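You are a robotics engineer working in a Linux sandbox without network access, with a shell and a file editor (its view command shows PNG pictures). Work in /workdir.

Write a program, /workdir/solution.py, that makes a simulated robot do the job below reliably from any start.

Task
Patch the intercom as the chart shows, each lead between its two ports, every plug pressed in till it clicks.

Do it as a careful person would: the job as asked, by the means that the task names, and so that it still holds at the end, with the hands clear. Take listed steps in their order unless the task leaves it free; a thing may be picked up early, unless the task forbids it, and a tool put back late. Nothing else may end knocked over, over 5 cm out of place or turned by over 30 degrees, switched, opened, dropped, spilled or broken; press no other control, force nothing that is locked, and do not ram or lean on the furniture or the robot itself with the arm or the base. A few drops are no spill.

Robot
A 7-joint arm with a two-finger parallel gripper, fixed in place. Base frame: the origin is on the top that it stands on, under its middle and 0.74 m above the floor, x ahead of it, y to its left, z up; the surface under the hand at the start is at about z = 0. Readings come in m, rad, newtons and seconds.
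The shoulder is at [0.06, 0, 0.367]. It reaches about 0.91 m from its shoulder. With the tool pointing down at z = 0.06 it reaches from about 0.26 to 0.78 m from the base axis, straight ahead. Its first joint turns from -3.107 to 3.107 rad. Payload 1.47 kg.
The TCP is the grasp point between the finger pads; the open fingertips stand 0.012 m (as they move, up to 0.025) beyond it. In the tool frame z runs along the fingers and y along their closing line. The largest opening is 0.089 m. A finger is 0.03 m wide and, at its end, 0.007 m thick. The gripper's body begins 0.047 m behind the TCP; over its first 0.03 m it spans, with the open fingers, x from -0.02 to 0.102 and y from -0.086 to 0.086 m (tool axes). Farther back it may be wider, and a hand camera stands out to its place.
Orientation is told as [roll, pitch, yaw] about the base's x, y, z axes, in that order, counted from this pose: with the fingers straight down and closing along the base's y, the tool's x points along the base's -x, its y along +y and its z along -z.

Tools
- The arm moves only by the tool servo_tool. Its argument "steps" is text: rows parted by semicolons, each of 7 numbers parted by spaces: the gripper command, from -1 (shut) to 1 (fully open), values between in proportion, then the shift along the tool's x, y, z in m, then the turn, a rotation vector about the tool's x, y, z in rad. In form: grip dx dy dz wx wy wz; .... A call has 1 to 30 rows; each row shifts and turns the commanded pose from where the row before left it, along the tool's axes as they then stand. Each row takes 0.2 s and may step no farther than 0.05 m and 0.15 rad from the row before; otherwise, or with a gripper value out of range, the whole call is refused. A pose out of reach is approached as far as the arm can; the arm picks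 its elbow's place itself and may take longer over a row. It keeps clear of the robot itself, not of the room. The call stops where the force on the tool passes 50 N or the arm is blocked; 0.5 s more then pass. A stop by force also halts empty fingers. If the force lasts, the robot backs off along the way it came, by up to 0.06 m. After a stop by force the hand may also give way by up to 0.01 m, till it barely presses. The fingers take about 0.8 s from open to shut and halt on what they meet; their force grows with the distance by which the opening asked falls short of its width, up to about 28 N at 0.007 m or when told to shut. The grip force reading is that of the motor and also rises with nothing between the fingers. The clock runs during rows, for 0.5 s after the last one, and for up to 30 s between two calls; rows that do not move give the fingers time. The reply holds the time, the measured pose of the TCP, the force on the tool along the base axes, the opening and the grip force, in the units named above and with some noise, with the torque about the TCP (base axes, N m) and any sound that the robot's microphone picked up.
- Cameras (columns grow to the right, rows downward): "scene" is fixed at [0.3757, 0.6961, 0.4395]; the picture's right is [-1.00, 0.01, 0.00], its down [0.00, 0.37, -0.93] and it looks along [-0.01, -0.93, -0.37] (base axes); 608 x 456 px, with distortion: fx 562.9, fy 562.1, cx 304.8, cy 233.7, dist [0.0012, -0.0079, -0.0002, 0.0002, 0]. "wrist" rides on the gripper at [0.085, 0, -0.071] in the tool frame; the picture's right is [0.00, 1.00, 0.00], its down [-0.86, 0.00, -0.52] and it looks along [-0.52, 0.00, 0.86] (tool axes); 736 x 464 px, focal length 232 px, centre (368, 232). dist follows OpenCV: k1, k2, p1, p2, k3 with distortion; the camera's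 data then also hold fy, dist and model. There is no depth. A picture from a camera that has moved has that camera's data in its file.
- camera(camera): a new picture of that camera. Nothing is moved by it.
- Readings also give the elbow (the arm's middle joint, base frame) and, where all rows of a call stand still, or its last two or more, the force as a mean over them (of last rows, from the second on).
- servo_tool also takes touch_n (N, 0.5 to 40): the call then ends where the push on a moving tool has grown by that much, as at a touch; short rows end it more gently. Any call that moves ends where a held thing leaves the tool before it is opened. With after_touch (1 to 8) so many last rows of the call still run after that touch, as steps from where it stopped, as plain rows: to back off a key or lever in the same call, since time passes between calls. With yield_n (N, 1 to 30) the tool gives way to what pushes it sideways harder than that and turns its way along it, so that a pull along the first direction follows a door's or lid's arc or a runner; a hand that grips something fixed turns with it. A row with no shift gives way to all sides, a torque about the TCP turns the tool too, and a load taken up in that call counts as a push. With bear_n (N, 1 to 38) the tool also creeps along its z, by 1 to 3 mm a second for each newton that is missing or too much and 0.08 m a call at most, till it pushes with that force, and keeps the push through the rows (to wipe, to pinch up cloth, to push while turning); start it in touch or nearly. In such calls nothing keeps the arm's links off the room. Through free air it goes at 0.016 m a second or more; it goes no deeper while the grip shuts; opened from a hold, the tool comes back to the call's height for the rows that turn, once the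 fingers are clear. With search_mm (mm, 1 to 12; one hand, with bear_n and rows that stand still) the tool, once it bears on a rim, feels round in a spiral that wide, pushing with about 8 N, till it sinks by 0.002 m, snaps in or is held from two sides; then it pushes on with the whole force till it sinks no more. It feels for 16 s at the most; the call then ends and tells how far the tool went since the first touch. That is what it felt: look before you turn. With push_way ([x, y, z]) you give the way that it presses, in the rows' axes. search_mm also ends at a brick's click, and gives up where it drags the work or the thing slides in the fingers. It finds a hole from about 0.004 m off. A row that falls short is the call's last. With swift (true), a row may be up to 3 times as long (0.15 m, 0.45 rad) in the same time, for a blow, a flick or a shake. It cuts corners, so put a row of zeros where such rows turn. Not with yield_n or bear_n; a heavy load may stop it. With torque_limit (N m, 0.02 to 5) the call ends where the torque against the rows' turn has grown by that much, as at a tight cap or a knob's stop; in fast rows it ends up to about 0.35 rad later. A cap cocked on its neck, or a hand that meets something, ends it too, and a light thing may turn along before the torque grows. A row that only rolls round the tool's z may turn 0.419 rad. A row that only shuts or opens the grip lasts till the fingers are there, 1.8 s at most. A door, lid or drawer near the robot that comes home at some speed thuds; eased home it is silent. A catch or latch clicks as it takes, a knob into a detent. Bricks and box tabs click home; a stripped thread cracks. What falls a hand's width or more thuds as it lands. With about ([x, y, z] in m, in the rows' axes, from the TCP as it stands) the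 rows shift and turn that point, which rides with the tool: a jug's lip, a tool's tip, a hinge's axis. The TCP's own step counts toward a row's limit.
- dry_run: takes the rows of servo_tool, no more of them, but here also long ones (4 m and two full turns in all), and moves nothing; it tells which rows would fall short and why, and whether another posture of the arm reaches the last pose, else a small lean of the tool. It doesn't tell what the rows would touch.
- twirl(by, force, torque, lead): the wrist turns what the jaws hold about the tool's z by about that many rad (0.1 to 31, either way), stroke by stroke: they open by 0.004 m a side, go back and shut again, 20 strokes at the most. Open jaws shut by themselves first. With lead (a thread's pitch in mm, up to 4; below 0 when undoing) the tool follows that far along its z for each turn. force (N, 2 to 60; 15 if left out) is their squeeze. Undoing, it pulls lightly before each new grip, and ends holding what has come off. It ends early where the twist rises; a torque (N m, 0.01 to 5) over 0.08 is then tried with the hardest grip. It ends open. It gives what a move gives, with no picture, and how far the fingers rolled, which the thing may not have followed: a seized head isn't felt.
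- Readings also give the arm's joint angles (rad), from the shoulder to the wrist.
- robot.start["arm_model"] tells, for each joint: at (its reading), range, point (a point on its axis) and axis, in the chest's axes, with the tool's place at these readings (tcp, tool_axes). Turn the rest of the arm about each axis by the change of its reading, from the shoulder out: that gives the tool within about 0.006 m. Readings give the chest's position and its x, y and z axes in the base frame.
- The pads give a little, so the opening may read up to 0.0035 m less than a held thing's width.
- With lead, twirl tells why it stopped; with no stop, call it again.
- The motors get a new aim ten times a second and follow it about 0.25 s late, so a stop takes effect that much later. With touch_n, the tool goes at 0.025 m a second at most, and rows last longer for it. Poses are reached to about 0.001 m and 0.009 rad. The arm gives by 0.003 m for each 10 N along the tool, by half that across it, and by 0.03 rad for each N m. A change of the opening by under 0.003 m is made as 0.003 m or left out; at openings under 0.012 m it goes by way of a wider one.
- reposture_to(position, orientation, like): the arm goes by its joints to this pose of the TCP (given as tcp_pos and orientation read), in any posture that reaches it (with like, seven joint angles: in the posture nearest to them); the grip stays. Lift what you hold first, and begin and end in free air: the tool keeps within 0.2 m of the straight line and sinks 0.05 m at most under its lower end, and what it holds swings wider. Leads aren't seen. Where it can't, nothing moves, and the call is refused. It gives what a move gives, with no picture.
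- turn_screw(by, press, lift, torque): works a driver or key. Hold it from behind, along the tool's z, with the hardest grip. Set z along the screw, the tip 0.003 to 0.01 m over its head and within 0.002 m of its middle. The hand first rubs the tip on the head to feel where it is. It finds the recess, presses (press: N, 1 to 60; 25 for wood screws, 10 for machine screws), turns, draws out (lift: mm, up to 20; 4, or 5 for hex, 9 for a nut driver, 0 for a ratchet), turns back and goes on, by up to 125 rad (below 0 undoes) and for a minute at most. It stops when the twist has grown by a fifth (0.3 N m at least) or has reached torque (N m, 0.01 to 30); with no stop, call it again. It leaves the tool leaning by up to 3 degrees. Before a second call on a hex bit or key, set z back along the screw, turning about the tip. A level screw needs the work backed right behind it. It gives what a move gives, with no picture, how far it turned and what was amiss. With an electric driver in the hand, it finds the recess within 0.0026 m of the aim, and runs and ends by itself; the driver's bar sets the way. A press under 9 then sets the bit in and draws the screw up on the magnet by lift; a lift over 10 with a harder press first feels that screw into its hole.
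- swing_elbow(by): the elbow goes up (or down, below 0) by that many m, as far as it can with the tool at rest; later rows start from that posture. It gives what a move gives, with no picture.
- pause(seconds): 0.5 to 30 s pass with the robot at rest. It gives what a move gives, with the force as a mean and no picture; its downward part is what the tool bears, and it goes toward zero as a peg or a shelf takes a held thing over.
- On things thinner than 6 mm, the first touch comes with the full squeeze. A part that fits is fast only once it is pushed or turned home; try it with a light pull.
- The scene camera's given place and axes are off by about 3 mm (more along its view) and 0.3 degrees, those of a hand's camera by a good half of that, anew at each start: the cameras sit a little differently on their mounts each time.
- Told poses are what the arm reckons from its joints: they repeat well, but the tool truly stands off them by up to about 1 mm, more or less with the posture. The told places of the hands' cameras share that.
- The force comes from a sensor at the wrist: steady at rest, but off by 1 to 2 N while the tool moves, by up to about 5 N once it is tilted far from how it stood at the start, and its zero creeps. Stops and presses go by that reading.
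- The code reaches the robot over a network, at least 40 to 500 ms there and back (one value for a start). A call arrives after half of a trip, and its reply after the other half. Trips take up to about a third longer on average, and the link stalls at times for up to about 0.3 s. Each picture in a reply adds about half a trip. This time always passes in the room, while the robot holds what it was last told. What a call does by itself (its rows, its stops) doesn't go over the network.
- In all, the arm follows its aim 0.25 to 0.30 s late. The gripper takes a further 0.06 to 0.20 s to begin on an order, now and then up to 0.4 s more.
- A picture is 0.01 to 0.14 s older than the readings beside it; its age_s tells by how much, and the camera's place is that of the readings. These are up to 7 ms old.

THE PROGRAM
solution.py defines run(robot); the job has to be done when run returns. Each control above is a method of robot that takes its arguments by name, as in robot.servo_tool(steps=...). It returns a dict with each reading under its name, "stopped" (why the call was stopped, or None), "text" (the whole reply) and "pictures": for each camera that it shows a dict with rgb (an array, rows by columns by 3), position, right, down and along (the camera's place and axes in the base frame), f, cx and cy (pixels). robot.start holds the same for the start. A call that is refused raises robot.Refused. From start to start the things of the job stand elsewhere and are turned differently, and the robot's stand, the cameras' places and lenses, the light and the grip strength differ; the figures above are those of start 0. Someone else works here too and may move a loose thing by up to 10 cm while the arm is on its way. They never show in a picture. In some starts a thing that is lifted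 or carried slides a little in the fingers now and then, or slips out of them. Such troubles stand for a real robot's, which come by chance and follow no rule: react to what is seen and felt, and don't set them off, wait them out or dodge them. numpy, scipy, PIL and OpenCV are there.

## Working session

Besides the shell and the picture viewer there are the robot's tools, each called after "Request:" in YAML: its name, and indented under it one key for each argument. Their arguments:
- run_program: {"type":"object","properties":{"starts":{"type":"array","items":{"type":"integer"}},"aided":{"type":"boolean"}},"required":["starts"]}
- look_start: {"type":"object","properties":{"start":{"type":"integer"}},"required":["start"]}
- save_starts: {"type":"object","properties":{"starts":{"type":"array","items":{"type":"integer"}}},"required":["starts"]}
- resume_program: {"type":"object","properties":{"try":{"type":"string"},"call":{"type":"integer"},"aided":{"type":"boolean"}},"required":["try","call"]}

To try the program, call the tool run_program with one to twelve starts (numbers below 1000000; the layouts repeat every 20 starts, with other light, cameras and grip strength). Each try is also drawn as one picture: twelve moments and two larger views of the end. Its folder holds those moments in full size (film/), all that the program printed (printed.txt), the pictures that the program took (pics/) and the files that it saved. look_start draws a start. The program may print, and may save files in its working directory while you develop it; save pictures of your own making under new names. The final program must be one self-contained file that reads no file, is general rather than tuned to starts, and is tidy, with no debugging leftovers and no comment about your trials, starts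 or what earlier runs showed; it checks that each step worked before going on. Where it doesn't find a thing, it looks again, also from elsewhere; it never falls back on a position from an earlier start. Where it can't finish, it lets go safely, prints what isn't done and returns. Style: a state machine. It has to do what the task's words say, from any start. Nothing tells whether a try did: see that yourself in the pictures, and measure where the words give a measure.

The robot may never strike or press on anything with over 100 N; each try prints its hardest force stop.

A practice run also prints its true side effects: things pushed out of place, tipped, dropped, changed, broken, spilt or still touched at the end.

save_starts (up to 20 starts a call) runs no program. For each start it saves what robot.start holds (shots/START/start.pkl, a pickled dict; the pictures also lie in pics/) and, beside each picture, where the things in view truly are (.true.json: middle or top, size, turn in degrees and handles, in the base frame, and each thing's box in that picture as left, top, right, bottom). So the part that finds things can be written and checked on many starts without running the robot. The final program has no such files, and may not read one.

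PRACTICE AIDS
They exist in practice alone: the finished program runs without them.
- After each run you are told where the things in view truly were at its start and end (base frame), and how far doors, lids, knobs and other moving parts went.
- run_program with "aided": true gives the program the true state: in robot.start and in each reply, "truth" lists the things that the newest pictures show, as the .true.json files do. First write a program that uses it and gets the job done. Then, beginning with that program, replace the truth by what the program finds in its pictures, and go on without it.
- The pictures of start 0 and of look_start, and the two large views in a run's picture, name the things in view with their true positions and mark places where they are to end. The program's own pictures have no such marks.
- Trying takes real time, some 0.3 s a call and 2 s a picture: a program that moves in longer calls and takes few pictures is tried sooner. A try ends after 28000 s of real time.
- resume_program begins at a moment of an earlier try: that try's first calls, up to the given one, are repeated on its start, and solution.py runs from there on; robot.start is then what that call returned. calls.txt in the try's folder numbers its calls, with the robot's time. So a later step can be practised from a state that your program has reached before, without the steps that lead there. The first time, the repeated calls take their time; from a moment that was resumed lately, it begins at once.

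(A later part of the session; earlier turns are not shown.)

Request:
run_program:
  starts: [300,302,305,307,308,310,311,312,309,317,304,315]

```text
start 300: the program ran to its end; ended at 1887 s after 936 calls; force stops 0; side effects: none; picture: runs/040_start300/film.png
truly, at the start (base frame, m): red patch lead middle [0.39, 0.085, 0.003]; red plug middle [0.29, 0.147, 0.007], turned -111.0 degrees; red plug middle [0.275, 0.107, 0.007], turned -111.0 degrees; blue patch lead middle [0.176, -0.455, 0.004]; blue plug middle [0.113, -0.355, 0.007], turned -136.0 degrees; blue plug middle [0.082, -0.387, 0.007], turned -140.0 degrees; yellow patch lead middle [0.501, -0.109, 0.003]; yellow plug middle [0.466, -0.034, 0.007], turned -144.0 degrees; yellow plug middle [0.432, -0.059, 0.007], turned -144.0 degrees; green patch lead middle [0.067, -0.379, 0.003]; green plug middle [0.001, -0.283, 0.007], turned -135.0 degrees; green plug middle [-0.029, -0.312, 0.007], turned -135.0 degrees; orange patch lead middle [0.583, -0.032, 0.003]; orange plug middle [0.556, 0.077, 0.007], turned -165.0 degrees; orange plug middle [0.515, 0.066, 0.007], turned -165.0 degrees; patch chart middle [0.5, -0.3, 0.133], turned -135.0 degrees
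truly, at the end (base frame, m): red patch lead middle [0.274, -0.204, 0.085]; red plug middle [0.212, -0.142, 0.042], turned 45.0 degrees; red plug middle [0.382, -0.17, 0.067], turned -135.0 degrees; blue patch lead middle [0.269, -0.235, 0.08]; blue plug middle [0.145, -0.21, 0.048], turned 46.0 degrees; blue plug middle [0.347, -0.205, 0.067], turned -135.0 degrees; yellow patch lead middle [0.298, -0.169, 0.077]; yellow plug middle [0.311, -0.242, 0.067], turned -135.0 degrees; yellow plug middle [0.283, -0.071, 0.042], turned 44.0 degrees; green patch lead middle [0.278, -0.222, 0.086]; green plug middle [0.177, -0.177, 0.042], turned -135.0 degrees; green plug middle [0.276, -0.276, 0.067], turned -135.0 degrees; orange patch lead middle [0.285, -0.228, 0.098]; orange plug middle [0.24, -0.311, 0.067], turned -136.0 degrees; orange plug middle [0.248, -0.106, 0.042], turned -134.0 degrees; patch chart middle [0.5, -0.3, 0.133], turned -135.0 degrees

start 302: the program ran to its end; ended at 1659 s after 942 calls; force stops 0; side effects: ic red lead is still touched; ic yellow lead is still touched; picture: runs/040_start302/film.png
truly, at the start (base frame, m): red patch lead middle [0.513, 0.145, 0.003]; red plug middle [0.419, 0.215, 0.007], turned -116.0 degrees; red plug middle [0.401, 0.178, 0.007], turned -116.0 degrees; blue patch lead middle [0.104, -0.325, 0.003]; blue plug middle [0.108, -0.208, 0.007], turned -171.0 degrees; blue plug middle [0.066, -0.214, 0.007], turned -171.0 degrees; yellow patch lead middle [0.413, 0.08, 0.003]; yellow plug middle [0.303, 0.12, 0.007], turned -100.0 degrees; yellow plug middle [0.296, 0.079, 0.007], turned -100.0 degrees; green patch lead middle [0.115, -0.473, 0.003]; green plug middle [0.064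, -0.367, 0.007], turned -144.0 degrees; green plug middle [0.03, -0.392, 0.007], turned -144.0 degrees; orange patch lead middle [0.717, 0.098, 0.003]; orange plug middle [0.622, 0.166, 0.007], turned -116.0 degrees; orange plug middle [0.605, 0.131, 0.007], turned -118.0 degrees; patch chart middle [0.46, -0.382, 0.133], turned -134.0 degrees
truly, at the end (base frame, m): red patch lead middle [0.332, -0.046, 0.133]; red plug middle [0.451, -0.099, 0.068], turned -135.0 degrees; red plug middle [0.282, -0.07, 0.043], turned -135.0 degrees; blue patch lead middle [0.348, -0.148, 0.086]; blue plug middle [0.212, -0.142, 0.043], turned -134.0 degrees; blue plug middle [0.417, -0.135, 0.067], turned -135.0 degrees; yellow patch lead middle [0.34, -0.095, 0.118]; yellow plug middle [0.381, -0.172, 0.069], turned -135.0 degrees; yellow plug middle [0.354, 0.0, 0.042], turned 46.0 degrees; green patch lead middle [0.331, -0.166, 0.083]; green plug middle [0.248, -0.106, 0.043], turned -135.0 degrees; green plug middle [0.346, -0.206, 0.068], turned -135.0 degrees; orange patch lead middle [0.717, 0.098, 0.003]; orange plug middle [0.622, 0.166, 0.007], turned -116.0 degrees; orange plug middle [0.606, 0.131, 0.007], turned -118.0 degrees; patch chart middle [0.46, -0.382, 0.133], turned -134.0 degrees
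Not done: the orange lead is not in port 2 (from the left) of the room box.
Not done: the orange lead is not in port 5 (from the left) of the exchange box.

start 305: the program ran to its end; ended at 1891 s after 900 calls; force stops 0; side effects: none; picture: runs/040_start305/film.png
truly, at the start (base frame, m): red patch lead middle [0.284, 0.393, 0.003]; red plug middle [0.209, 0.482, 0.007], turned -130.0 degrees; red plug middle [0.183, 0.45, 0.007], turned -130.0 degrees; blue patch lead middle [0.399, -0.081, 0.003]; blue plug middle [0.289, -0.042, 0.007], turned -99.0 degrees; blue plug middle [0.282, -0.083, 0.007], turned -99.0 degrees; yellow patch lead middle [0.275, 0.31, 0.005]; yellow plug middle [0.177, 0.348, 0.007], turned -122.0 degrees; yellow plug middle [0.155, 0.312, 0.007], turned -122.0 degrees; green patch lead middle [0.455, -0.162, 0.003]; green plug middle [0.341, -0.127, 0.007], turned -88.0 degrees; green plug middle [0.342, -0.169, 0.007], turned -88.0 degrees; orange patch lead middle [0.247, 0.579, 0.003]; orange plug middle [0.13, 0.577, 0.007], turned -79.0 degrees; orange plug middle [0.138, 0.536, 0.007], turned -79.0 degrees
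truly, at the end (base frame, m): red patch lead middle [0.33, 0.159, 0.088]; red plug middle [0.39, 0.25, 0.067], turned -90.0 degrees; red plug middle [0.25, 0.15, 0.042], turned -90.0 degrees; blue patch lead middle [0.315, 0.165, 0.071]; blue plug middle [0.251, 0.05, 0.042], turned -90.0 degrees; blue plug middle [0.39, 0.201, 0.067], turned -90.0 degrees; yellow patch lead middle [0.29, 0.165, 0.068]; yellow plug middle [0.25, 0.25, 0.042], turned 91.0 degrees; yellow plug middle [0.39, 0.15, 0.067], turned 89.0 degrees; green patch lead middle [0.306, 0.06, 0.117]; green plug middle [0.389, 0.1, 0.067], turned -89.0 degrees; green plug middle [0.25, 0.1, 0.042], turned 88.0 degrees; orange patch lead middle [0.349, 0.127, 0.094]; orange plug middle [0.39, 0.05, 0.067], turned 90.0 degrees; orange plug middle [0.25, 0.2, 0.042], turned 90.0 degrees; patch chart middle [0.6, 0.06, 0.133], turned -92.0 degrees

start 307: the program ran to its end; ended at 2107 s after 942 calls; force stops 0; side effects: none; picture: runs/040_start307/film.png
truly, at the start (base frame, m): red patch lead middle [0.49, 0.131, 0.004]; red plug middle [0.376, 0.157, 0.007], turned -92.0 degrees; red plug middle [0.374, 0.115, 0.007], turned -92.0 degrees; blue patch lead middle [0.404, -0.497, 0.003]; blue plug middle [0.289, -0.477, 0.007], turned -90.0 degrees; blue plug middle [0.289, -0.519, 0.007], turned -90.0 degrees; yellow patch lead middle [0.338, 0.034, 0.003]; yellow plug middle [0.221, 0.041, 0.007], turned -83.0 degrees; yellow plug middle [0.226, -0.001, 0.007], turned -83.0 degrees; green patch lead middle [0.272, -0.533, 0.003]; green plug middle [0.157, -0.525, 0.007], turned -50.0 degrees; green plug middle [0.184, -0.557, 0.007], turned -50.0 degrees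; orange patch lead middle [0.383, 0.158, 0.018]; orange plug middle [0.289, 0.172, 0.007], turned -103.0 degrees; orange plug middle [0.279, 0.131, 0.007], turned -103.0 degrees; patch chart middle [0.611, -0.183, 0.133], turned -90.0 degrees
truly, at the end (base frame, m): red patch lead middle [0.296, -0.191, 0.138]; red plug middle [0.25, -0.25, 0.042], turned -90.0 degrees; red plug middle [0.389, -0.15, 0.067], turned -89.0 degrees; blue patch lead middle [0.353, -0.269, 0.081]; blue plug middle [0.25, -0.349, 0.042], turned 89.0 degrees; blue plug middle [0.39, -0.2, 0.067], turned -90.0 degrees; yellow patch lead middle [0.313, -0.227, 0.07]; yellow plug middle [0.39, -0.25, 0.067], turned -90.0 degrees; yellow plug middle [0.251, -0.15, 0.042], turned 90.0 degrees; green patch lead middle [0.324, -0.247, 0.108]; green plug middle [0.25, -0.3, 0.042], turned 90.0 degrees; green plug middle [0.39, -0.3, 0.067], turned 90.0 degrees; orange patch lead middle [0.347, -0.252, 0.073]; orange plug middle [0.39, -0.349, 0.067], turned -90.0 degrees; orange plug middle [0.25, -0.2, 0.042], turned 91.0 degrees; patch chart middle [0.611, -0.183, 0.133], turned -90.0 degrees

start 308: the program ran to its end; ended at 2127 s after 883 calls; force stops 0; side effects: none; picture: runs/040_start308/film.png
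truly, at the start (base frame, m): red patch lead middle [0.236, 0.239, 0.003]; red plug middle [0.168, 0.144, 0.007], turned -25.0 degrees; red plug middle [0.206, 0.126, 0.007], turned -25.0 degrees; blue patch lead middle [0.521, -0.206, 0.003]; blue plug middle [0.411, -0.247, 0.007], turned -33.0 degrees; blue plug middle [0.446, -0.27, 0.007], turned -33.0 degrees; yellow patch lead middle [0.308, 0.062, 0.003]; yellow plug middle [0.2, 0.039, 0.007], turned -81.0 degrees; yellow plug middle [0.206, -0.002, 0.007], turned -81.0 degrees; green patch lead middle [0.628, -0.298, 0.003]; green plug middle [0.511, -0.291, 0.007], turned -84.0 degrees; green plug middle [0.516, -0.332, 0.007], turned -84.0 degrees; orange patch lead middle [0.197, 0.385, 0.003]; orange plug middle [0.132, 0.287, 0.007], turned -23.0 degrees; orange plug middle [0.171, 0.271, 0.007], turned -23.0 degrees; patch chart middle [0.644, 0.148, 0.133], turned -48.0 degrees
truly, at the end (base frame, m): red patch lead middle [0.486, 0.005, 0.083]; red plug middle [0.424, -0.071, 0.042], turned -44.0 degrees; red plug middle [0.453, 0.099, 0.067], turned -45.0 degrees; blue patch lead middle [0.436, -0.038, 0.079]; blue plug middle [0.487, 0.063, 0.067], turned 136.0 degrees; blue plug middle [0.495, -0.141, 0.042], turned 135.0 degrees; yellow patch lead middle [0.445, 0.023, 0.068]; yellow plug middle [0.354, 0.0, 0.042], turned 134.0 degrees; yellow plug middle [0.523, 0.029, 0.067], turned 135.0 degrees; green patch lead middle [0.54, -0.03, 0.083]; green plug middle [0.46, -0.106, 0.042], turned 136.0 degrees; green plug middle [0.558, -0.007, 0.067], turned -45.0 degrees; orange patch lead middle [0.523, -0.022, 0.074]; orange plug middle [0.594, -0.042, 0.067], turned -46.0 degrees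; orange plug middle [0.389, -0.036, 0.042], turned -45.0 degrees; patch chart middle [0.644, 0.148, 0.133], turned -48.0 degrees

start 310: the program ran to its end; ended at 2100 s after 1005 calls; force stops 0; side effects: none; picture: runs/040_start310/film.png
truly, at the start (base frame, m): red patch lead middle [0.275, 0.232, 0.006]; blue patch lead middle [0.418, -0.249, 0.003]; blue plug middle [0.328, -0.209, 0.007], turned -80.0 degrees; blue plug middle [0.335, -0.251, 0.007], turned -80.0 degrees; yellow patch lead middle [0.382, 0.227, 0.003]; yellow plug middle [0.269, 0.197, 0.007], turned -65.0 degrees; yellow plug middle [0.287, 0.159, 0.007], turned -65.0 degrees; green patch lead middle [0.263, -0.314, 0.003]; green plug middle [0.159, -0.262, 0.007], turned -107.0 degrees; green plug middle [0.147, -0.302, 0.007], turned -107.0 degrees; orange patch lead middle [0.449, 0.362, 0.003]; orange plug middle [0.334, 0.381, 0.007], turned -89.0 degrees; orange plug middle [0.334, 0.339, 0.007], turned -89.0 degrees; patch chart middle [0.549, -0.124, 0.133], turned -88.0 degrees
truly, at the end (base frame, m): red patch lead middle [0.313, 0.003, 0.081]; red plug middle [0.39, 0.05, 0.067], turned -89.0 degrees; red plug middle [0.25, -0.05, 0.042], turned 91.0 degrees; blue patch lead middle [0.288, -0.048, 0.116]; blue plug middle [0.39, 0.0, 0.067], turned 91.0 degrees; blue plug middle [0.25, -0.15, 0.042], turned 90.0 degrees; yellow patch lead middle [0.321, -0.041, 0.067]; yellow plug middle [0.39, -0.049, 0.067], turned -90.0 degrees; yellow plug middle [0.25, 0.05, 0.042], turned -90.0 degrees; green patch lead middle [0.313, -0.155, 0.117]; green plug middle [0.25, -0.1, 0.042], turned 91.0 degrees; green plug middle [0.39, -0.1,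 0.067], turned 90.0 degrees; orange patch lead middle [0.367, -0.044, 0.119]; orange plug middle [0.25, 0.0, 0.042], turned -90.0 degrees; orange plug middle [0.39, -0.149, 0.067], turned 90.0 degrees; patch chart middle [0.549, -0.124, 0.133], turned -88.0 degrees

start 311: the program ran to its end; ended at 2887 s after 1370 calls; force stops 0; side effects: none; picture: runs/040_start311/film.png
truly, at the start (base frame, m): red patch lead middle [0.431, 0.193, 0.005]; red plug middle [0.325, 0.14, 0.007], turned -56.0 degrees; red plug middle [0.345, 0.122, 0.007], turned -63.0 degrees; blue patch lead middle [0.328, -0.476, 0.003]; blue plug middle [0.225, -0.42, 0.007], turned -108.0 degrees; blue plug middle [0.212, -0.46, 0.007], turned -108.0 degrees; yellow patch lead middle [0.334, 0.087, 0.003]; yellow plug middle [0.217, 0.077, 0.007], turned -72.0 degrees; yellow plug middle [0.23, 0.037, 0.007], turned -71.0 degrees; green patch lead middle [0.41, -0.516, 0.004]; green plug middle [0.294, -0.525, 0.007], turned -75.0 degrees; green plug middle [0.304, -0.566, 0.007], turned -75.0 degrees; orange patch lead middle [0.408, 0.229, 0.003]; orange plug middle [0.299, 0.265, 0.007], turned -94.0 degrees; orange plug middle [0.289, 0.225, 0.007], turned -97.0 degrees; patch chart middle [0.578, -0.262, 0.133], turned -97.0 degrees
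truly, at the end (base frame, m): red patch lead middle [0.362, -0.159, 0.089]; red plug middle [0.39, -0.1, 0.067], turned 90.0 degrees; red plug middle [0.25, -0.2, 0.042], turned -88.0 degrees; blue patch lead middle [0.302, -0.205, 0.107]; blue plug middle [0.25, -0.3, 0.042], turned 90.0 degrees; blue plug middle [0.39, -0.15, 0.067], turned -90.0 degrees; yellow patch lead middle [0.281, -0.188, 0.07]; yellow plug middle [0.39, -0.2, 0.067], turned 90.0 degrees; yellow plug middle [0.25, -0.1, 0.042], turned 90.0 degrees; green patch lead middle [0.302, -0.308, 0.064]; green plug middle [0.39, -0.25, 0.067], turned 90.0 degrees; green plug middle [0.251, -0.249, 0.043], turned 90.0 degrees; orange patch lead middle [0.348, -0.237, 0.078]; orange plug middle [0.25, -0.15, 0.042], turned 90.0 degrees; orange plug middle [0.39, -0.3, 0.067], turned 89.0 degrees; patch chart middle [0.549, -0.342, 0.133], turned -91.0 degrees

start 312: the program ran to its end; ended at 3564 s after 1725 calls; force stops 0; side effects: none; picture: runs/040_start312/film.png
truly, at the start (base frame, m): red patch lead middle [0.279, 0.515, 0.009]; red plug middle [0.164, 0.497, 0.007], turned -69.0 degrees; red plug middle [0.179, 0.458, 0.007], turned -69.0 degrees; blue patch lead middle [0.431, -0.117, 0.024]; blue plug middle [0.357, -0.093, 0.007], turned -89.0 degrees; blue plug middle [0.358, -0.135, 0.007], turned -89.0 degrees; yellow patch lead middle [0.286, 0.378, 0.003]; yellow plug middle [0.169, 0.385, 0.007], turned -83.0 degrees; yellow plug middle [0.174, 0.344, 0.007], turned -83.0 degrees; green patch lead middle [0.346, -0.17, 0.003]; green plug middle [0.227, -0.167, 0.007], turned -76.0 degrees; green plug middle [0.237, -0.208, 0.007], turned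 -76.0 degrees; orange patch lead middle [0.388, 0.497, 0.003]; orange plug middle [0.289, 0.559, 0.007], turned -112.0 degrees; orange plug middle [0.274, 0.519, 0.007], turned -112.0 degrees; patch chart middle [0.565, 0.112, 0.133], turned -97.0 degrees
truly, at the end (base frame, m): red patch lead middle [0.293, 0.22, 0.083]; red plug middle [0.25, 0.15, 0.042], turned 90.0 degrees; red plug middle [0.39, 0.25, 0.067], turned 90.0 degrees; blue patch lead middle [0.311, 0.114, 0.074]; blue plug middle [0.39, 0.2, 0.067], turned -88.0 degrees; blue plug middle [0.25, 0.05, 0.042], turned 91.0 degrees; yellow patch lead middle [0.312, 0.16, 0.09]; yellow plug middle [0.39, 0.15, 0.067], turned -91.0 degrees; yellow plug middle [0.25, 0.25, 0.042], turned 90.0 degrees; green patch lead middle [0.309, 0.141, 0.067]; green plug middle [0.39, 0.1, 0.067], turned 90.0 degrees; green plug middle [0.25, 0.1, 0.042], turned 91.0 degrees; orange patch lead middle [0.318, 0.126, 0.125]; orange plug middle [0.25, 0.2, 0.042], turned 90.0 degrees; orange plug middle [0.39, 0.05, 0.067], turned 90.0 degrees; patch chart middle [0.565, 0.112, 0.133], turned -97.0 degrees

start 309: the program ran to its end; ended at 1883 s after 933 calls; force stops 0; side effects: none; picture: runs/040_start309/film.png
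truly, at the start (base frame, m): red patch lead middle [0.366, 0.204, 0.005]; red plug middle [0.248, 0.232, 0.007], turned -95.0 degrees; red plug middle [0.253, 0.18, 0.007], turned -90.0 degrees; blue patch lead middle [0.384, -0.334, 0.003]; blue plug middle [0.284, -0.287, 0.007], turned -78.0 degrees; blue plug middle [0.293, -0.329, 0.007], turned -78.0 degrees; yellow patch lead middle [0.366, 0.169, 0.005]; yellow plug middle [0.267, 0.103, 0.007], turned -48.0 degrees; yellow plug middle [0.3, 0.076, 0.007], turned -48.0 degrees; green patch lead middle [0.274, -0.362, 0.003]; green plug middle [0.182, -0.287, 0.007], turned -109.0 degrees; green plug middle [0.168, -0.327, 0.007], turned -109.0 degrees; orange patch lead middle [0.357, 0.279, 0.003]; orange plug middle [0.252, 0.331, 0.007], turned -106.0 degrees; orange plug middle [0.241, 0.291, 0.007], turned -106.0 degrees; patch chart middle [0.521, -0.177, 0.133], turned -80.0 degrees
truly, at the end (base frame, m): red patch lead middle [0.291, -0.078, 0.115]; red plug middle [0.2, -0.099, 0.042], turned -90.0 degrees; red plug middle [0.34, 0.0, 0.067], turned -90.0 degrees; blue patch lead middle [0.233, -0.094, 0.103]; blue plug middle [0.34, -0.05, 0.067], turned 91.0 degrees; blue plug middle [0.2, -0.2, 0.042], turned 91.0 degrees; yellow patch lead middle [0.245, -0.071, 0.088]; yellow plug middle [0.2, 0.0, 0.042], turned -90.0 degrees; yellow plug middle [0.34, -0.1, 0.067], turned 89.0 degrees; green patch lead middle [0.23, -0.184, 0.111]; green plug middle [0.34, -0.15, 0.067], turned 90.0 degrees; green plug middle [0.2, -0.15, 0.042], turned 90.0 degrees; orange patch lead middle [0.314, -0.086, 0.099]; orange plug middle [0.2, -0.05, 0.042], turned -90.0 degrees; orange plug middle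 [0.34, -0.2, 0.067], turned -90.0 degrees; patch chart middle [0.521, -0.177, 0.133], turned -80.0 degrees

start 317: the program ran to its end; ended at 1857 s after 945 calls; force stops 1, the hardest at 50 N; side effects: none; picture: runs/040_start317/film.png
truly, at the start (base frame, m): red patch lead middle [0.165, 0.327, 0.003]; red plug middle [0.055, 0.366, 0.007], turned -99.0 degrees; red plug middle [0.048, 0.324, 0.007], turned -99.0 degrees; blue patch lead middle [0.383, -0.123, 0.003]; blue plug middle [0.27, -0.119, 0.007], turned -66.0 degrees; blue plug middle [0.287, -0.157, 0.007], turned -66.0 degrees; yellow patch lead middle [0.39, 0.349, 0.003]; yellow plug middle [0.287, 0.294, 0.007], turned -51.0 degrees; yellow plug middle [0.313, 0.261, 0.007], turned -51.0 degrees; green patch lead middle [0.345, -0.269, 0.003]; green plug middle [0.228, -0.265, 0.007], turned -82.0 degrees; green plug middle [0.234, -0.307, 0.007], turned -82.0 degrees; orange patch lead middle [0.312, 0.508, 0.003]; orange plug middle [0.203, 0.55, 0.007], turned -101.0 degrees; orange plug middle [0.196, 0.508, 0.007], turned -101.0 degrees; patch chart middle [0.525, 0.082, 0.133], turned -85.0 degrees
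truly, at the end (base frame, m): red patch lead middle [0.292, 0.108, 0.11]; red plug middle [0.2, 0.1, 0.042], turned 90.0 degrees; red plug middle [0.34, 0.2, 0.067], turned -89.0 degrees; blue patch lead middle [0.321, 0.045, 0.097]; blue plug middle [0.34, 0.149, 0.067], turned -90.0 degrees; blue plug middle [0.199, 0.0, 0.042], turned -90.0 degrees; yellow patch lead middle [0.226, 0.113, 0.098]; yellow plug middle [0.2, 0.2, 0.042], turned 91.0 degrees; yellow plug middle [0.34, 0.1, 0.067], turned 90.0 degrees; green patch lead middle [0.304, 0.046, 0.093]; green plug middle [0.2, 0.05, 0.042], turned -88.0 degrees; green plug middle [0.34, 0.05, 0.067], turned -90.0 degrees; orange patch lead middle [0.297, 0.079, 0.09]; orange plug middle [0.34, 0.0, 0.067], turned 90.0 degrees; orange plug middle [0.2, 0.15, 0.042], turned -90.0 degrees; patch chart middle [0.525, 0.082, 0.133], turned -85.0 degrees

start 304: the program ran to its end; ended at 1833 s after 915 calls; force stops 0; side effects: none; picture: runs/040_start304/film.png
truly, at the start (base frame, m): red patch lead middle [0.437, 0.109, 0.003]; red plug middle [0.332, 0.159, 0.007], turned -105.0 degrees; red plug middle [0.321, 0.118, 0.007], turned -105.0 degrees; blue patch lead middle [0.438, -0.399, 0.003]; blue plug middle [0.32, -0.407, 0.007], turned -57.0 degrees; blue plug middle [0.343, -0.442, 0.007], turned -57.0 degrees; yellow patch lead middle [0.338, 0.049, 0.003]; yellow plug middle [0.223, 0.067, 0.007], turned -89.0 degrees; yellow plug middle [0.224, 0.025, 0.007], turned -89.0 degrees; green patch lead middle [0.267, -0.588, 0.003]; green plug middle [0.178, -0.513, 0.007], turned -119.0 degrees; green plug middle [0.157, -0.55, 0.007], turned -119.0 degrees;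 orange patch lead middle [0.487, 0.282, 0.003]; orange plug middle [0.37, 0.284, 0.007], turned -81.0 degrees; orange plug middle [0.377, 0.243, 0.007], turned -81.0 degrees; patch chart middle [0.602, -0.238, 0.133], turned -86.0 degrees
truly, at the end (base frame, m): red patch lead middle [0.337, -0.198, 0.09]; red plug middle [0.25, -0.2, 0.042], turned -90.0 degrees; red plug middle [0.39, -0.1, 0.067], turned -91.0 degrees; blue patch lead middle [0.314, -0.216, 0.129]; blue plug middle [0.25, -0.3, 0.042], turned 91.0 degrees; blue plug middle [0.39, -0.15, 0.067], turned -90.0 degrees; yellow patch lead middle [0.325, -0.175, 0.072]; yellow plug middle [0.25, -0.1, 0.042], turned 89.0 degrees; yellow plug middle [0.391, -0.201, 0.067], turned 90.0 degrees; green patch lead middle [0.321, -0.293, 0.097]; green plug middle [0.25, -0.25, 0.042], turned 90.0 degrees; green plug middle [0.39, -0.25, 0.067], turned -90.0 degrees; orange patch lead middle [0.291, -0.247, 0.063]; orange plug middle [0.39, -0.3, 0.067], turned 89.0 degrees; orange plug middle [0.251, -0.149, 0.042], turned 90.0 degrees; patch chart middle [0.602, -0.238, 0.133], turned -86.0 degrees

start 315: the program ran to its end; ended at 2028 s after 996 calls; force stops 0; side effects: none; picture: runs/040_start315/film.png
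truly, at the start (base frame, m): red patch lead middle [0.285, 0.523, 0.003]; red plug middle [0.177, 0.48, 0.007], turned -58.0 degrees; red plug middle [0.199, 0.445, 0.007], turned -58.0 degrees; blue patch lead middle [0.406, -0.103, 0.003]; blue plug middle [0.303, -0.048, 0.007], turned -108.0 degrees; blue plug middle [0.29, -0.088, 0.007], turned -108.0 degrees; yellow patch lead middle [0.25, 0.317, 0.003]; yellow plug middle [0.156, 0.347, 0.007], turned -125.0 degrees; yellow plug middle [0.132, 0.313, 0.007], turned -125.0 degrees; green patch lead middle [0.46, -0.186, 0.003]; green plug middle [0.345, -0.172, 0.007], turned -87.0 degrees; green plug middle [0.347, -0.214, 0.007], turned -87.0 degrees; orange patch lead middle [0.407, 0.57, 0.004]; orange plug middle [0.308, 0.633, 0.007], turned -111.0 degrees; orange plug middle [0.292, 0.589, 0.007], turned -109.0 degrees
truly, at the end (base frame, m): red patch lead middle [0.344, 0.153, 0.11]; red plug middle [0.25, 0.15, 0.042], turned 91.0 degrees; red plug middle [0.39, 0.25, 0.067], turned -90.0 degrees; blue patch lead middle [0.347, 0.097, 0.084]; blue plug middle [0.25, 0.05, 0.042], turned 91.0 degrees; blue plug middle [0.39, 0.2, 0.067], turned 89.0 degrees; yellow patch lead middle [0.283, 0.149, 0.084]; yellow plug middle [0.25, 0.25, 0.042], turned 90.0 degrees; yellow plug middle [0.39, 0.15, 0.067], turned 88.0 degrees; green patch lead middle [0.353, 0.095, 0.089]; green plug middle [0.39, 0.1, 0.067], turned -91.0 degrees; green plug middle [0.25, 0.1, 0.042], turned -89.0 degrees; orange patch lead middle [0.324, 0.139, 0.138]; orange plug middle [0.25, 0.2, 0.042], turned 91.0 degrees; orange plug middle [0.39, 0.051, 0.067], turned 90.0 degrees; patch chart middle [0.57, 0.123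, 0.133], turned -84.0 degrees
```

```bash
cd /workdir && ls runs/040_start302 runs/040_start302/film | head -40; cat runs/040_start302/printed.txt; tail -40 runs/040_start302/calls.txt | cut -c1-260
```

```text
runs/040_start302:
calls.txt
film
film.png
pics
printed.txt
solution.py

runs/040_start302/film:
00_0s.png
01_60s.png
02_100s.png
03_170s.png
04_246s.png
05_402s.png
06_561s.png
07_838s.png
08_979s.png
09_1206s.png
10_1412s.png
11_1659s.png
Not done: the orange lead is not in port 2 (from the left) of the room box.
Not done: the orange lead is not in port 5 (from the left) of the exchange box.
902 1605.6 s servo_tool
903 1606.5 s servo_tool
904 1608.7 s servo_tool
905 1609.6 s servo_tool
906 1611.4 s servo_tool
907 1612.4 s servo_tool
908 1614.2 s servo_tool
909 1615.1 s servo_tool
910 1616.6 s servo_tool
911 1617.5 s servo_tool
912 1619.4 s servo_tool
913 1620.3 s servo_tool
914 1622.3 s servo_tool
915 1623.2 s servo_tool
916 1625.2 s servo_tool
917 1626.1 s servo_tool
918 1627.9 s servo_tool
919 1628.8 s servo_tool
920 1630.4 s servo_tool
921 1631.3 s servo_tool
922 1633.0 s servo_tool
923 1633.9 s servo_tool
924 1635.8 s servo_tool
925 1636.7 s servo_tool
926 1638.5 s servo_tool
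927 1639.4 s servo_tool
928 1641.1 s servo_tool
929 1642.0 s servo_tool
930 1644.1 s servo_tool
931 1645.0 s servo_tool
932 1647.1 s servo_tool
933 1648.0 s servo_tool
934 1649.5 s servo_tool
935 1650.4 s servo_tool
936 1652.3 s servo_tool
937 1653.3 s servo_tool
938 1655.2 s servo_tool
939 1656.1 s servo_tool
940 1657.8 s servo_tool
941 1658.7 s servo_tool
```

View /workdir/runs/040_start302/film.png

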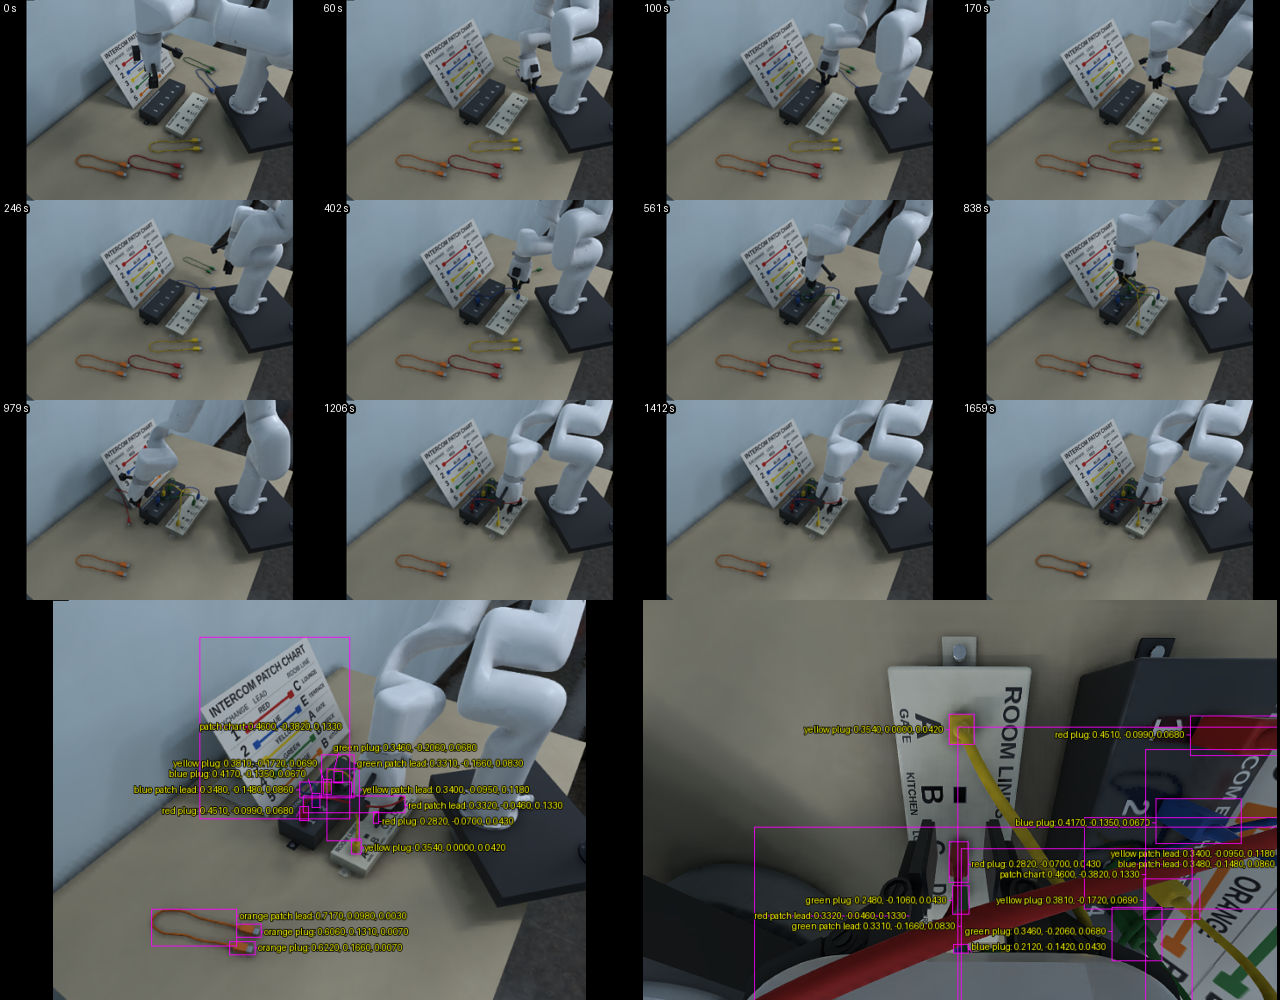

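```bash
cd /workdir && wc -l src/*
```

```text
   124 src/a_geometry.py
   188 src/b_hand.py
    79 src/c_view.py
   214 src/d_site.py
   190 src/e_room.py
   293 src/f_plugs.py
   264 src/g_plans.py
   134 src/h_moves.py
   611 src/i_job.py
  2097 total
```

```bash
cd /workdir && cat src/a_geometry.py src/b_hand.py
```

```text
"""Patches the intercom as its chart shows.

The wrist camera finds the two port boxes and reads the chart. Each plug is then located from
several views, gripped from above, stood upright in the fingers against a wall of a box, and pressed
into its port till it clicks. Lengths are in metres, angles in radians.
"""
import collections
import copy
import enum
import functools
import itertools

import cv2
import numpy as np
from scipy import ndimage
from scipy.optimize import least_squares, linear_sum_assignment
from scipy.sparse.csgraph import dijkstra
from scipy.spatial.transform import Rotation

UP = np.array([0.0, 0.0, 1.0])
TOOL_AT_ZERO = np.diag([-1.0, 1.0, -1.0])


# ---------------------------------------------------------------------------------------- geometry

def unit(v):
    v = np.asarray(v, float)
    return v / np.maximum(np.linalg.norm(v, axis=-1, keepdims=True), 1e-12)


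def turn(vector):
    return Rotation.from_rotvec(vector).as_matrix()


def turn_between(a, b):
    """Rotation vector, in the axes of a, that takes the orientation a to b."""
    return Rotation.from_matrix(a.T @ b).as_rotvec()


def heading(angle):
    return np.array([np.cos(angle), np.sin(angle), 0.0])


def bearing(v):
    return float(np.arctan2(v[1], v[0]))


def wrap(angle):
    return (angle + np.pi) % (2 * np.pi) - np.pi


def grid(*axes):
    return np.array(list(itertools.product(*axes)), float)


def tool_axes(nose, back, slant):
    """Tool orientation whose fingers stand `slant` off a plug's nose, the camera on the side `back`."""
    z = np.cos(slant) * nose - np.sin(slant) * back
    x = np.sin(slant) * nose + np.cos(slant) * back
    return np.column_stack([x, np.cross(z, x), z])


def pointing_down(yaw, lean=0.0):
    """Fingers down and the camera toward `yaw`; a lean above zero lowers the camera."""
    return tool_axes(-UP, heading(yaw), lean)


def yaw_of(tools):
    """The turn about the vertical that is in tool orientations, whatever their lean."""
    quaternion = Rotation.from_matrix(tools @ pointing_down(0).T).as_quat()
    return wrap(2 * np.arctan2(quaternion[..., 2], quaternion[..., 3]))


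def at_height(pose, height):
    return np.array([*pose[0][:2], height]), pose[1]


def stacked(poses):
    """The positions and the orientations of poses as two arrays."""
    return tuple(np.array(part) for part in zip(*poses))


class Block:
    """A cuboid: its middle, its axes as columns and its half sizes."""

    def __init__(self, middle, axes, half):
        self.middle, self.axes, self.half = np.asarray(middle, float), axes, np.asarray(half, float)

    def point(self, local):
        return self.middle + np.asarray(local, float) @ self.axes.T

    def local(self, points):
        return (points - self.middle) @ self.axes

    def corners(self):
        return self.point(grid(*[(-h, h) for h in self.half]))

    def distance(self, points):
        beyond = np.abs(self.local(points)) - self.half
        return np.linalg.norm(np.maximum(beyond, 0), axis=-1) + np.minimum(beyond.max(-1), 0)

    def entry(self, origin, rays):
        """How far along each ray it enters the block; infinite where it misses."""
        start, way = self.local(origin), rays @ self.axes
        way = np.where(np.abs(way) < 1e-9, 1e-9, way)
        a, b = (-self.half - start) / way, (self.half - start) / way
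        near, far = np.minimum(a, b).max(-1), np.maximum(a, b).min(-1)
        return np.where((near < far) & (near > 0), near, np.inf)


def best_of(score, guesses, spread, rounds=8, count=300, shrink=0.65):
    """Raises score(rows of parameters) by ever narrower random search from the best guesses."""
    random = np.random.default_rng(0)
    guesses = np.atleast_2d(np.asarray(guesses, float))
    values, spread = score(guesses), np.asarray(spread, float)
    for _ in range(rounds):
        elite = np.argsort(-values)[:max(1, count // 25)]
        trials = guesses[random.choice(elite, count)] + spread * random.normal(size=(count, len(spread)))
        guesses = np.vstack([guesses[elite], trials])
        values = np.concatenate([values[elite], score(trials)])
        spread = spread * shrink
    return guesses[np.argmax(values)], float(values.max())


# ------------------------------------------------------------------------------------ hand and arm

FULL_OPENING = 0.089
FINGER_HALF_WIDTH, FINGER_THICKNESS = 0.015, 0.007
FINGER_REACH, SHUT_REACH = 0.025, 0.0243


def hand_parts(opening):
    """The hand as convex pieces in the tool frame: six of the fingers, then body, cap and camera."""
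    inner = opening / 2
    joint_y = inner + 0.026
    joint_z = np.sqrt(0.055 ** 2 - (joint_y - 0.035) ** 2) - 0.091
    tip = joint_z + 0.061

    def prism(outline):
        return np.array([[side * x, y, z] for x, y, z in outline for side in (-1, 1)])

    finger = [
        prism([(.015, inner, tip), (.015, inner + .007, tip), (.016, inner + .009, tip - .02),
               (.016, inner + .012, tip - .045), (.016, inner, tip - .045)]),
        prism([(.012, inner + .004, tip - .036), (.012, inner + .018, tip - .036), (.01, joint_y + .008, joint_z + .004),
               (.01, joint_y + .008, joint_z - .006), (.012, inner + .004, joint_z - .006)]),
        prism([(.01, joint_y + .008, joint_z + .004), (.008, joint_y + .02, joint_z - .012), (.008, .048, -.085),
               (.012, .012, -.08), (.012, inner + .004, joint_z)])]
    body = np.array([[sx * x, sy * y, z] for x, y, z in [(.024, .044, -.045), (.032, .046, -.09), (.036, .036, -.15)]
                     for sx in (-1, 1) for sy in (-1, 1)])
    cap = grid((-.059, -.036), (-.02, .02), (-.078, -.122))
    camera = np.array([[x, y, z] for x, z in [(.099, -.063), (.113, -.085), (.085, -.102), (.072, -.079)]
                       for y in (-.016, .016)])
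    return finger + [part * [1, -1, 1] for part in finger] + [body, cap, camera]


@functools.lru_cache
def hand_cloud(opening):
    """Points all over the hand and the wrist, and how far each is to keep from things."""
    points, margins = [], []
    for index, part in enumerate(hand_parts(opening)):
        finger_end = index in (0, 3)
        cell = 0.008 if finger_end else 0.014
        spread = np.array([a + (b - a) * t for a, b in itertools.combinations(part, 2) for t in np.linspace(0, 1, 9)])
        spread = np.vstack([part, spread[np.unique(np.round(spread / cell), axis=0, return_index=True)[1]]])
        points.append(spread)
        margins.append(np.full(len(spread), 0.002 if finger_end else 0.006))
    points.append(grid([0], [0], np.arange(-0.29, -0.15, 0.02)))
    margins.append(np.full(len(points[-1]), 0.052))
    return np.vstack(points), np.concatenate(margins)


class Chain:
    """The arm's joints: which poses it reaches with the elbow on top, and at which angles."""

    def __init__(self, start):
        model, chest = start["arm_model"], np.array(start["chest axes"], float)
        self.at, self.limits = np.array(model["at"], float), np.array(model["range"], float)
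        self.points = np.array(model["point"]) @ chest + start["chest position"]
        self.tcp = np.array(model["tcp"]) @ chest + start["chest position"]
        self.axes = unit(np.array(model["axis"]) @ chest)
        self.tool = Rotation.from_matrix((np.array(model["tool_axes"]) @ chest).T).as_matrix()
        self.foot = self.points[0] * [1, 1, 0]

    def forward(self, angles):
        """TCP, tool axes, joint points and joint axes for rows of joint angles."""
        rotation, shift = np.tile(np.eye(3), (len(angles), 1, 1)), np.zeros((len(angles), 3))
        points, axes = [], []
        for point, axis, angle in zip(self.points, self.axes, (angles - self.at).T):
            points.append(rotation @ point + shift)
            axes.append(rotation @ axis)
            rotation = rotation @ turn(angle[:, None] * axis)
            shift = points[-1] - rotation @ point
        return rotation @ self.tcp + shift, rotation @ self.tool, np.stack(points, 1), np.stack(axes, 1)

    def roll(self, positions, tools):
        """Roughly the last joint's angle at poses."""
        out = positions - 0.25 * tools[..., 2] - self.foot
        return wrap(np.arctan2(out[..., 1], out[..., 0]) - yaw_of(tools))

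    def inverse(self, positions, tools):
        """Joint angles for poses, how far these stay inside their limits, and the joints' places."""
        out, free = positions - 0.25 * tools[:, :, 2] - self.foot, [0, 1, 3, 4, 5, 6]
        angles = np.tile([0, 0.4, 0, 2.2, 0, 0.9, 0], (len(positions), 1))
        angles[:, 0], angles[:, 6] = np.arctan2(out[:, 1], out[:, 0]), self.roll(positions, tools)
        for _ in range(40):
            tcp, tool, points, axes = self.forward(angles)
            error = np.hstack([positions - tcp, 0.3 * Rotation.from_matrix(tools @ tool.transpose(0, 2, 1)).as_rotvec()])
            if np.abs(error).max() < 2e-4:
                break
            rates = np.concatenate([np.cross(axes, tcp[:, None] - points), 0.3 * axes], -1)[:, free]
            step = np.linalg.solve(rates @ rates.transpose(0, 2, 1) + 1e-4 * np.eye(6), rates @ error[..., None])[..., 0]
            angles[:, free] += step / np.maximum(1, np.abs(step).max(1, keepdims=True) / 0.3)
        angles[:, 6] = wrap(angles[:, 6])
        _, shoulder, _, elbow, forearm, wrist, flange = angles.T
        room = np.column_stack([angles - self.limits[:, 0], self.limits[:, 1] - angles, shoulder + 0.75, elbow - 0.55,
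                                2.2 - np.abs(forearm), wrist - 0.05, 3.7 - np.abs(forearm + flange)])
        return angles, np.where(np.abs(error).max(1) < 2e-3, room.min(1), -1.0), points


class Arm:
    """The robot's controls, the pose that it was last told, and the sounds heard so far."""

    def __init__(self, robot):
        self.robot, self.chain, self.grip = robot, Chain(robot.start), 1.0
        self.clicks = self.pops = 0
        self.note(robot.start)
        self.aim = self.position, self.axes

    def note(self, reply):
        self.reply, self.position = reply, np.array(reply["tcp_pos"], float)
        self.axes = Rotation.from_euler("xyz", reply["orientation"]).as_matrix() @ TOOL_AT_ZERO
        self.opening, self.force = reply["gripper_width"], np.array(reply["wrist_force"], float)
        self.angles, self.torque = np.array(reply["joint angles"], float), np.array(reply["torque"], float)
        heard = str(reply.get("heard"))
        self.clicks += "snap" in heard or "click" in heard
        self.pops += "pop" in heard

    def rows(self, poses, step, swivel):
        """Rows from the aim through the poses, each with the pose at which it ends."""
        (position, axes), rows = self.aim, []
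        for goal, goal_axes in poses:
            shift, twist = goal - position, turn_between(axes, goal_axes)
            count = int(np.ceil(max(np.linalg.norm(shift) / step, np.linalg.norm(twist) / swivel, 1) - 1e-6))
            for _ in range(count):
                row = [self.grip, *(shift / count @ axes), *(twist / count)]
                position, axes = position + shift / count, axes @ turn(twist / count)
                rows.append((" ".join(f"{value:.6f}" for value in row), (position, axes)))
        return rows

    def follow(self, poses, step=0.03, swivel=0.065, **options):
        """Goes through the poses; true if nothing stopped it."""
        rows = self.rows(poses, step, swivel)
        for first in range(0, len(rows), 30):
            part = rows[first:first + 30]
            self.note(self.robot.servo_tool(steps="; ".join(text for text, _ in part), **options))
            self.aim = part[-1][1]
            give = 0.006 + 0.002 * np.linalg.norm(self.force)
            astray = np.linalg.norm(self.position - self.aim[0]) > give or np.linalg.norm(turn_between(self.axes, self.aim[1])) > 0.08
            if self.reply["stopped"] or astray or "bear_n" in options:
                self.aim = self.position, self.axes
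                return False
        return True

    def shift(self, by, **options):
        return self.follow([(self.aim[0] + by, self.aim[1])], **options)

    def rest(self):
        """Stands still, so that the force is read as a mean; that force."""
        self.follow([self.aim] * 3)
        return self.force

    def felt_something(self):
        """Whether the last move was ended by a force or by the loss of what was held."""
        return any(word in (self.reply["stopped"] or "") for word in ("force", "left", "blocked"))

    def set_jaws(self, opening):
        """The opening for the moves to come."""
        self.grip = float(np.clip(2 * opening / FULL_OPENING - 1, -1, 1))

    def jaws(self, opening):
        self.set_jaws(opening)
        return self.follow([self.aim])

    def bear_down(self, force, **options):
        """Creeps straight down till it pushes with a force."""
        self.follow([self.aim] * (3 if options else 10), bear_n=force, push_way=(-UP @ self.aim[1]).tolist(), **options)

    def reposture(self, pose, like):
        """Goes by the joints to a pose, in the posture nearest to the given one."""
        orientation = Rotation.from_matrix(pose[1] @ TOOL_AT_ZERO).as_euler("xyz")
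        try:
            self.note(self.robot.reposture_to(position=pose[0].tolist(), orientation=orientation.tolist(),
                                              like=np.clip(like, *self.chain.limits.T).tolist()))
        except self.robot.Refused:
            return False
        self.aim = self.position, self.axes
        return not self.reply["stopped"]

    def swing(self, postures, pose):
        """Goes by the joints through postures, of which the last is given more exactly as a pose."""
        stops = np.vstack([np.linspace(a, b, 2 + int(abs(b[0] - a[0]) / 0.9))[1:] for a, b in zip([self.angles, *postures], postures)])
        poses = list(zip(*self.chain.forward(stops)[:2]))
        return all(self.reposture(*stop) for stop in zip(poses[:-1] + [pose], stops))

    def picture(self):
        reply = self.robot.camera(camera="wrist")
        if "tcp_pos" in reply:
            self.note(reply)
        return View(reply["pictures"]["wrist"], self.position, self.axes, self.opening)
```

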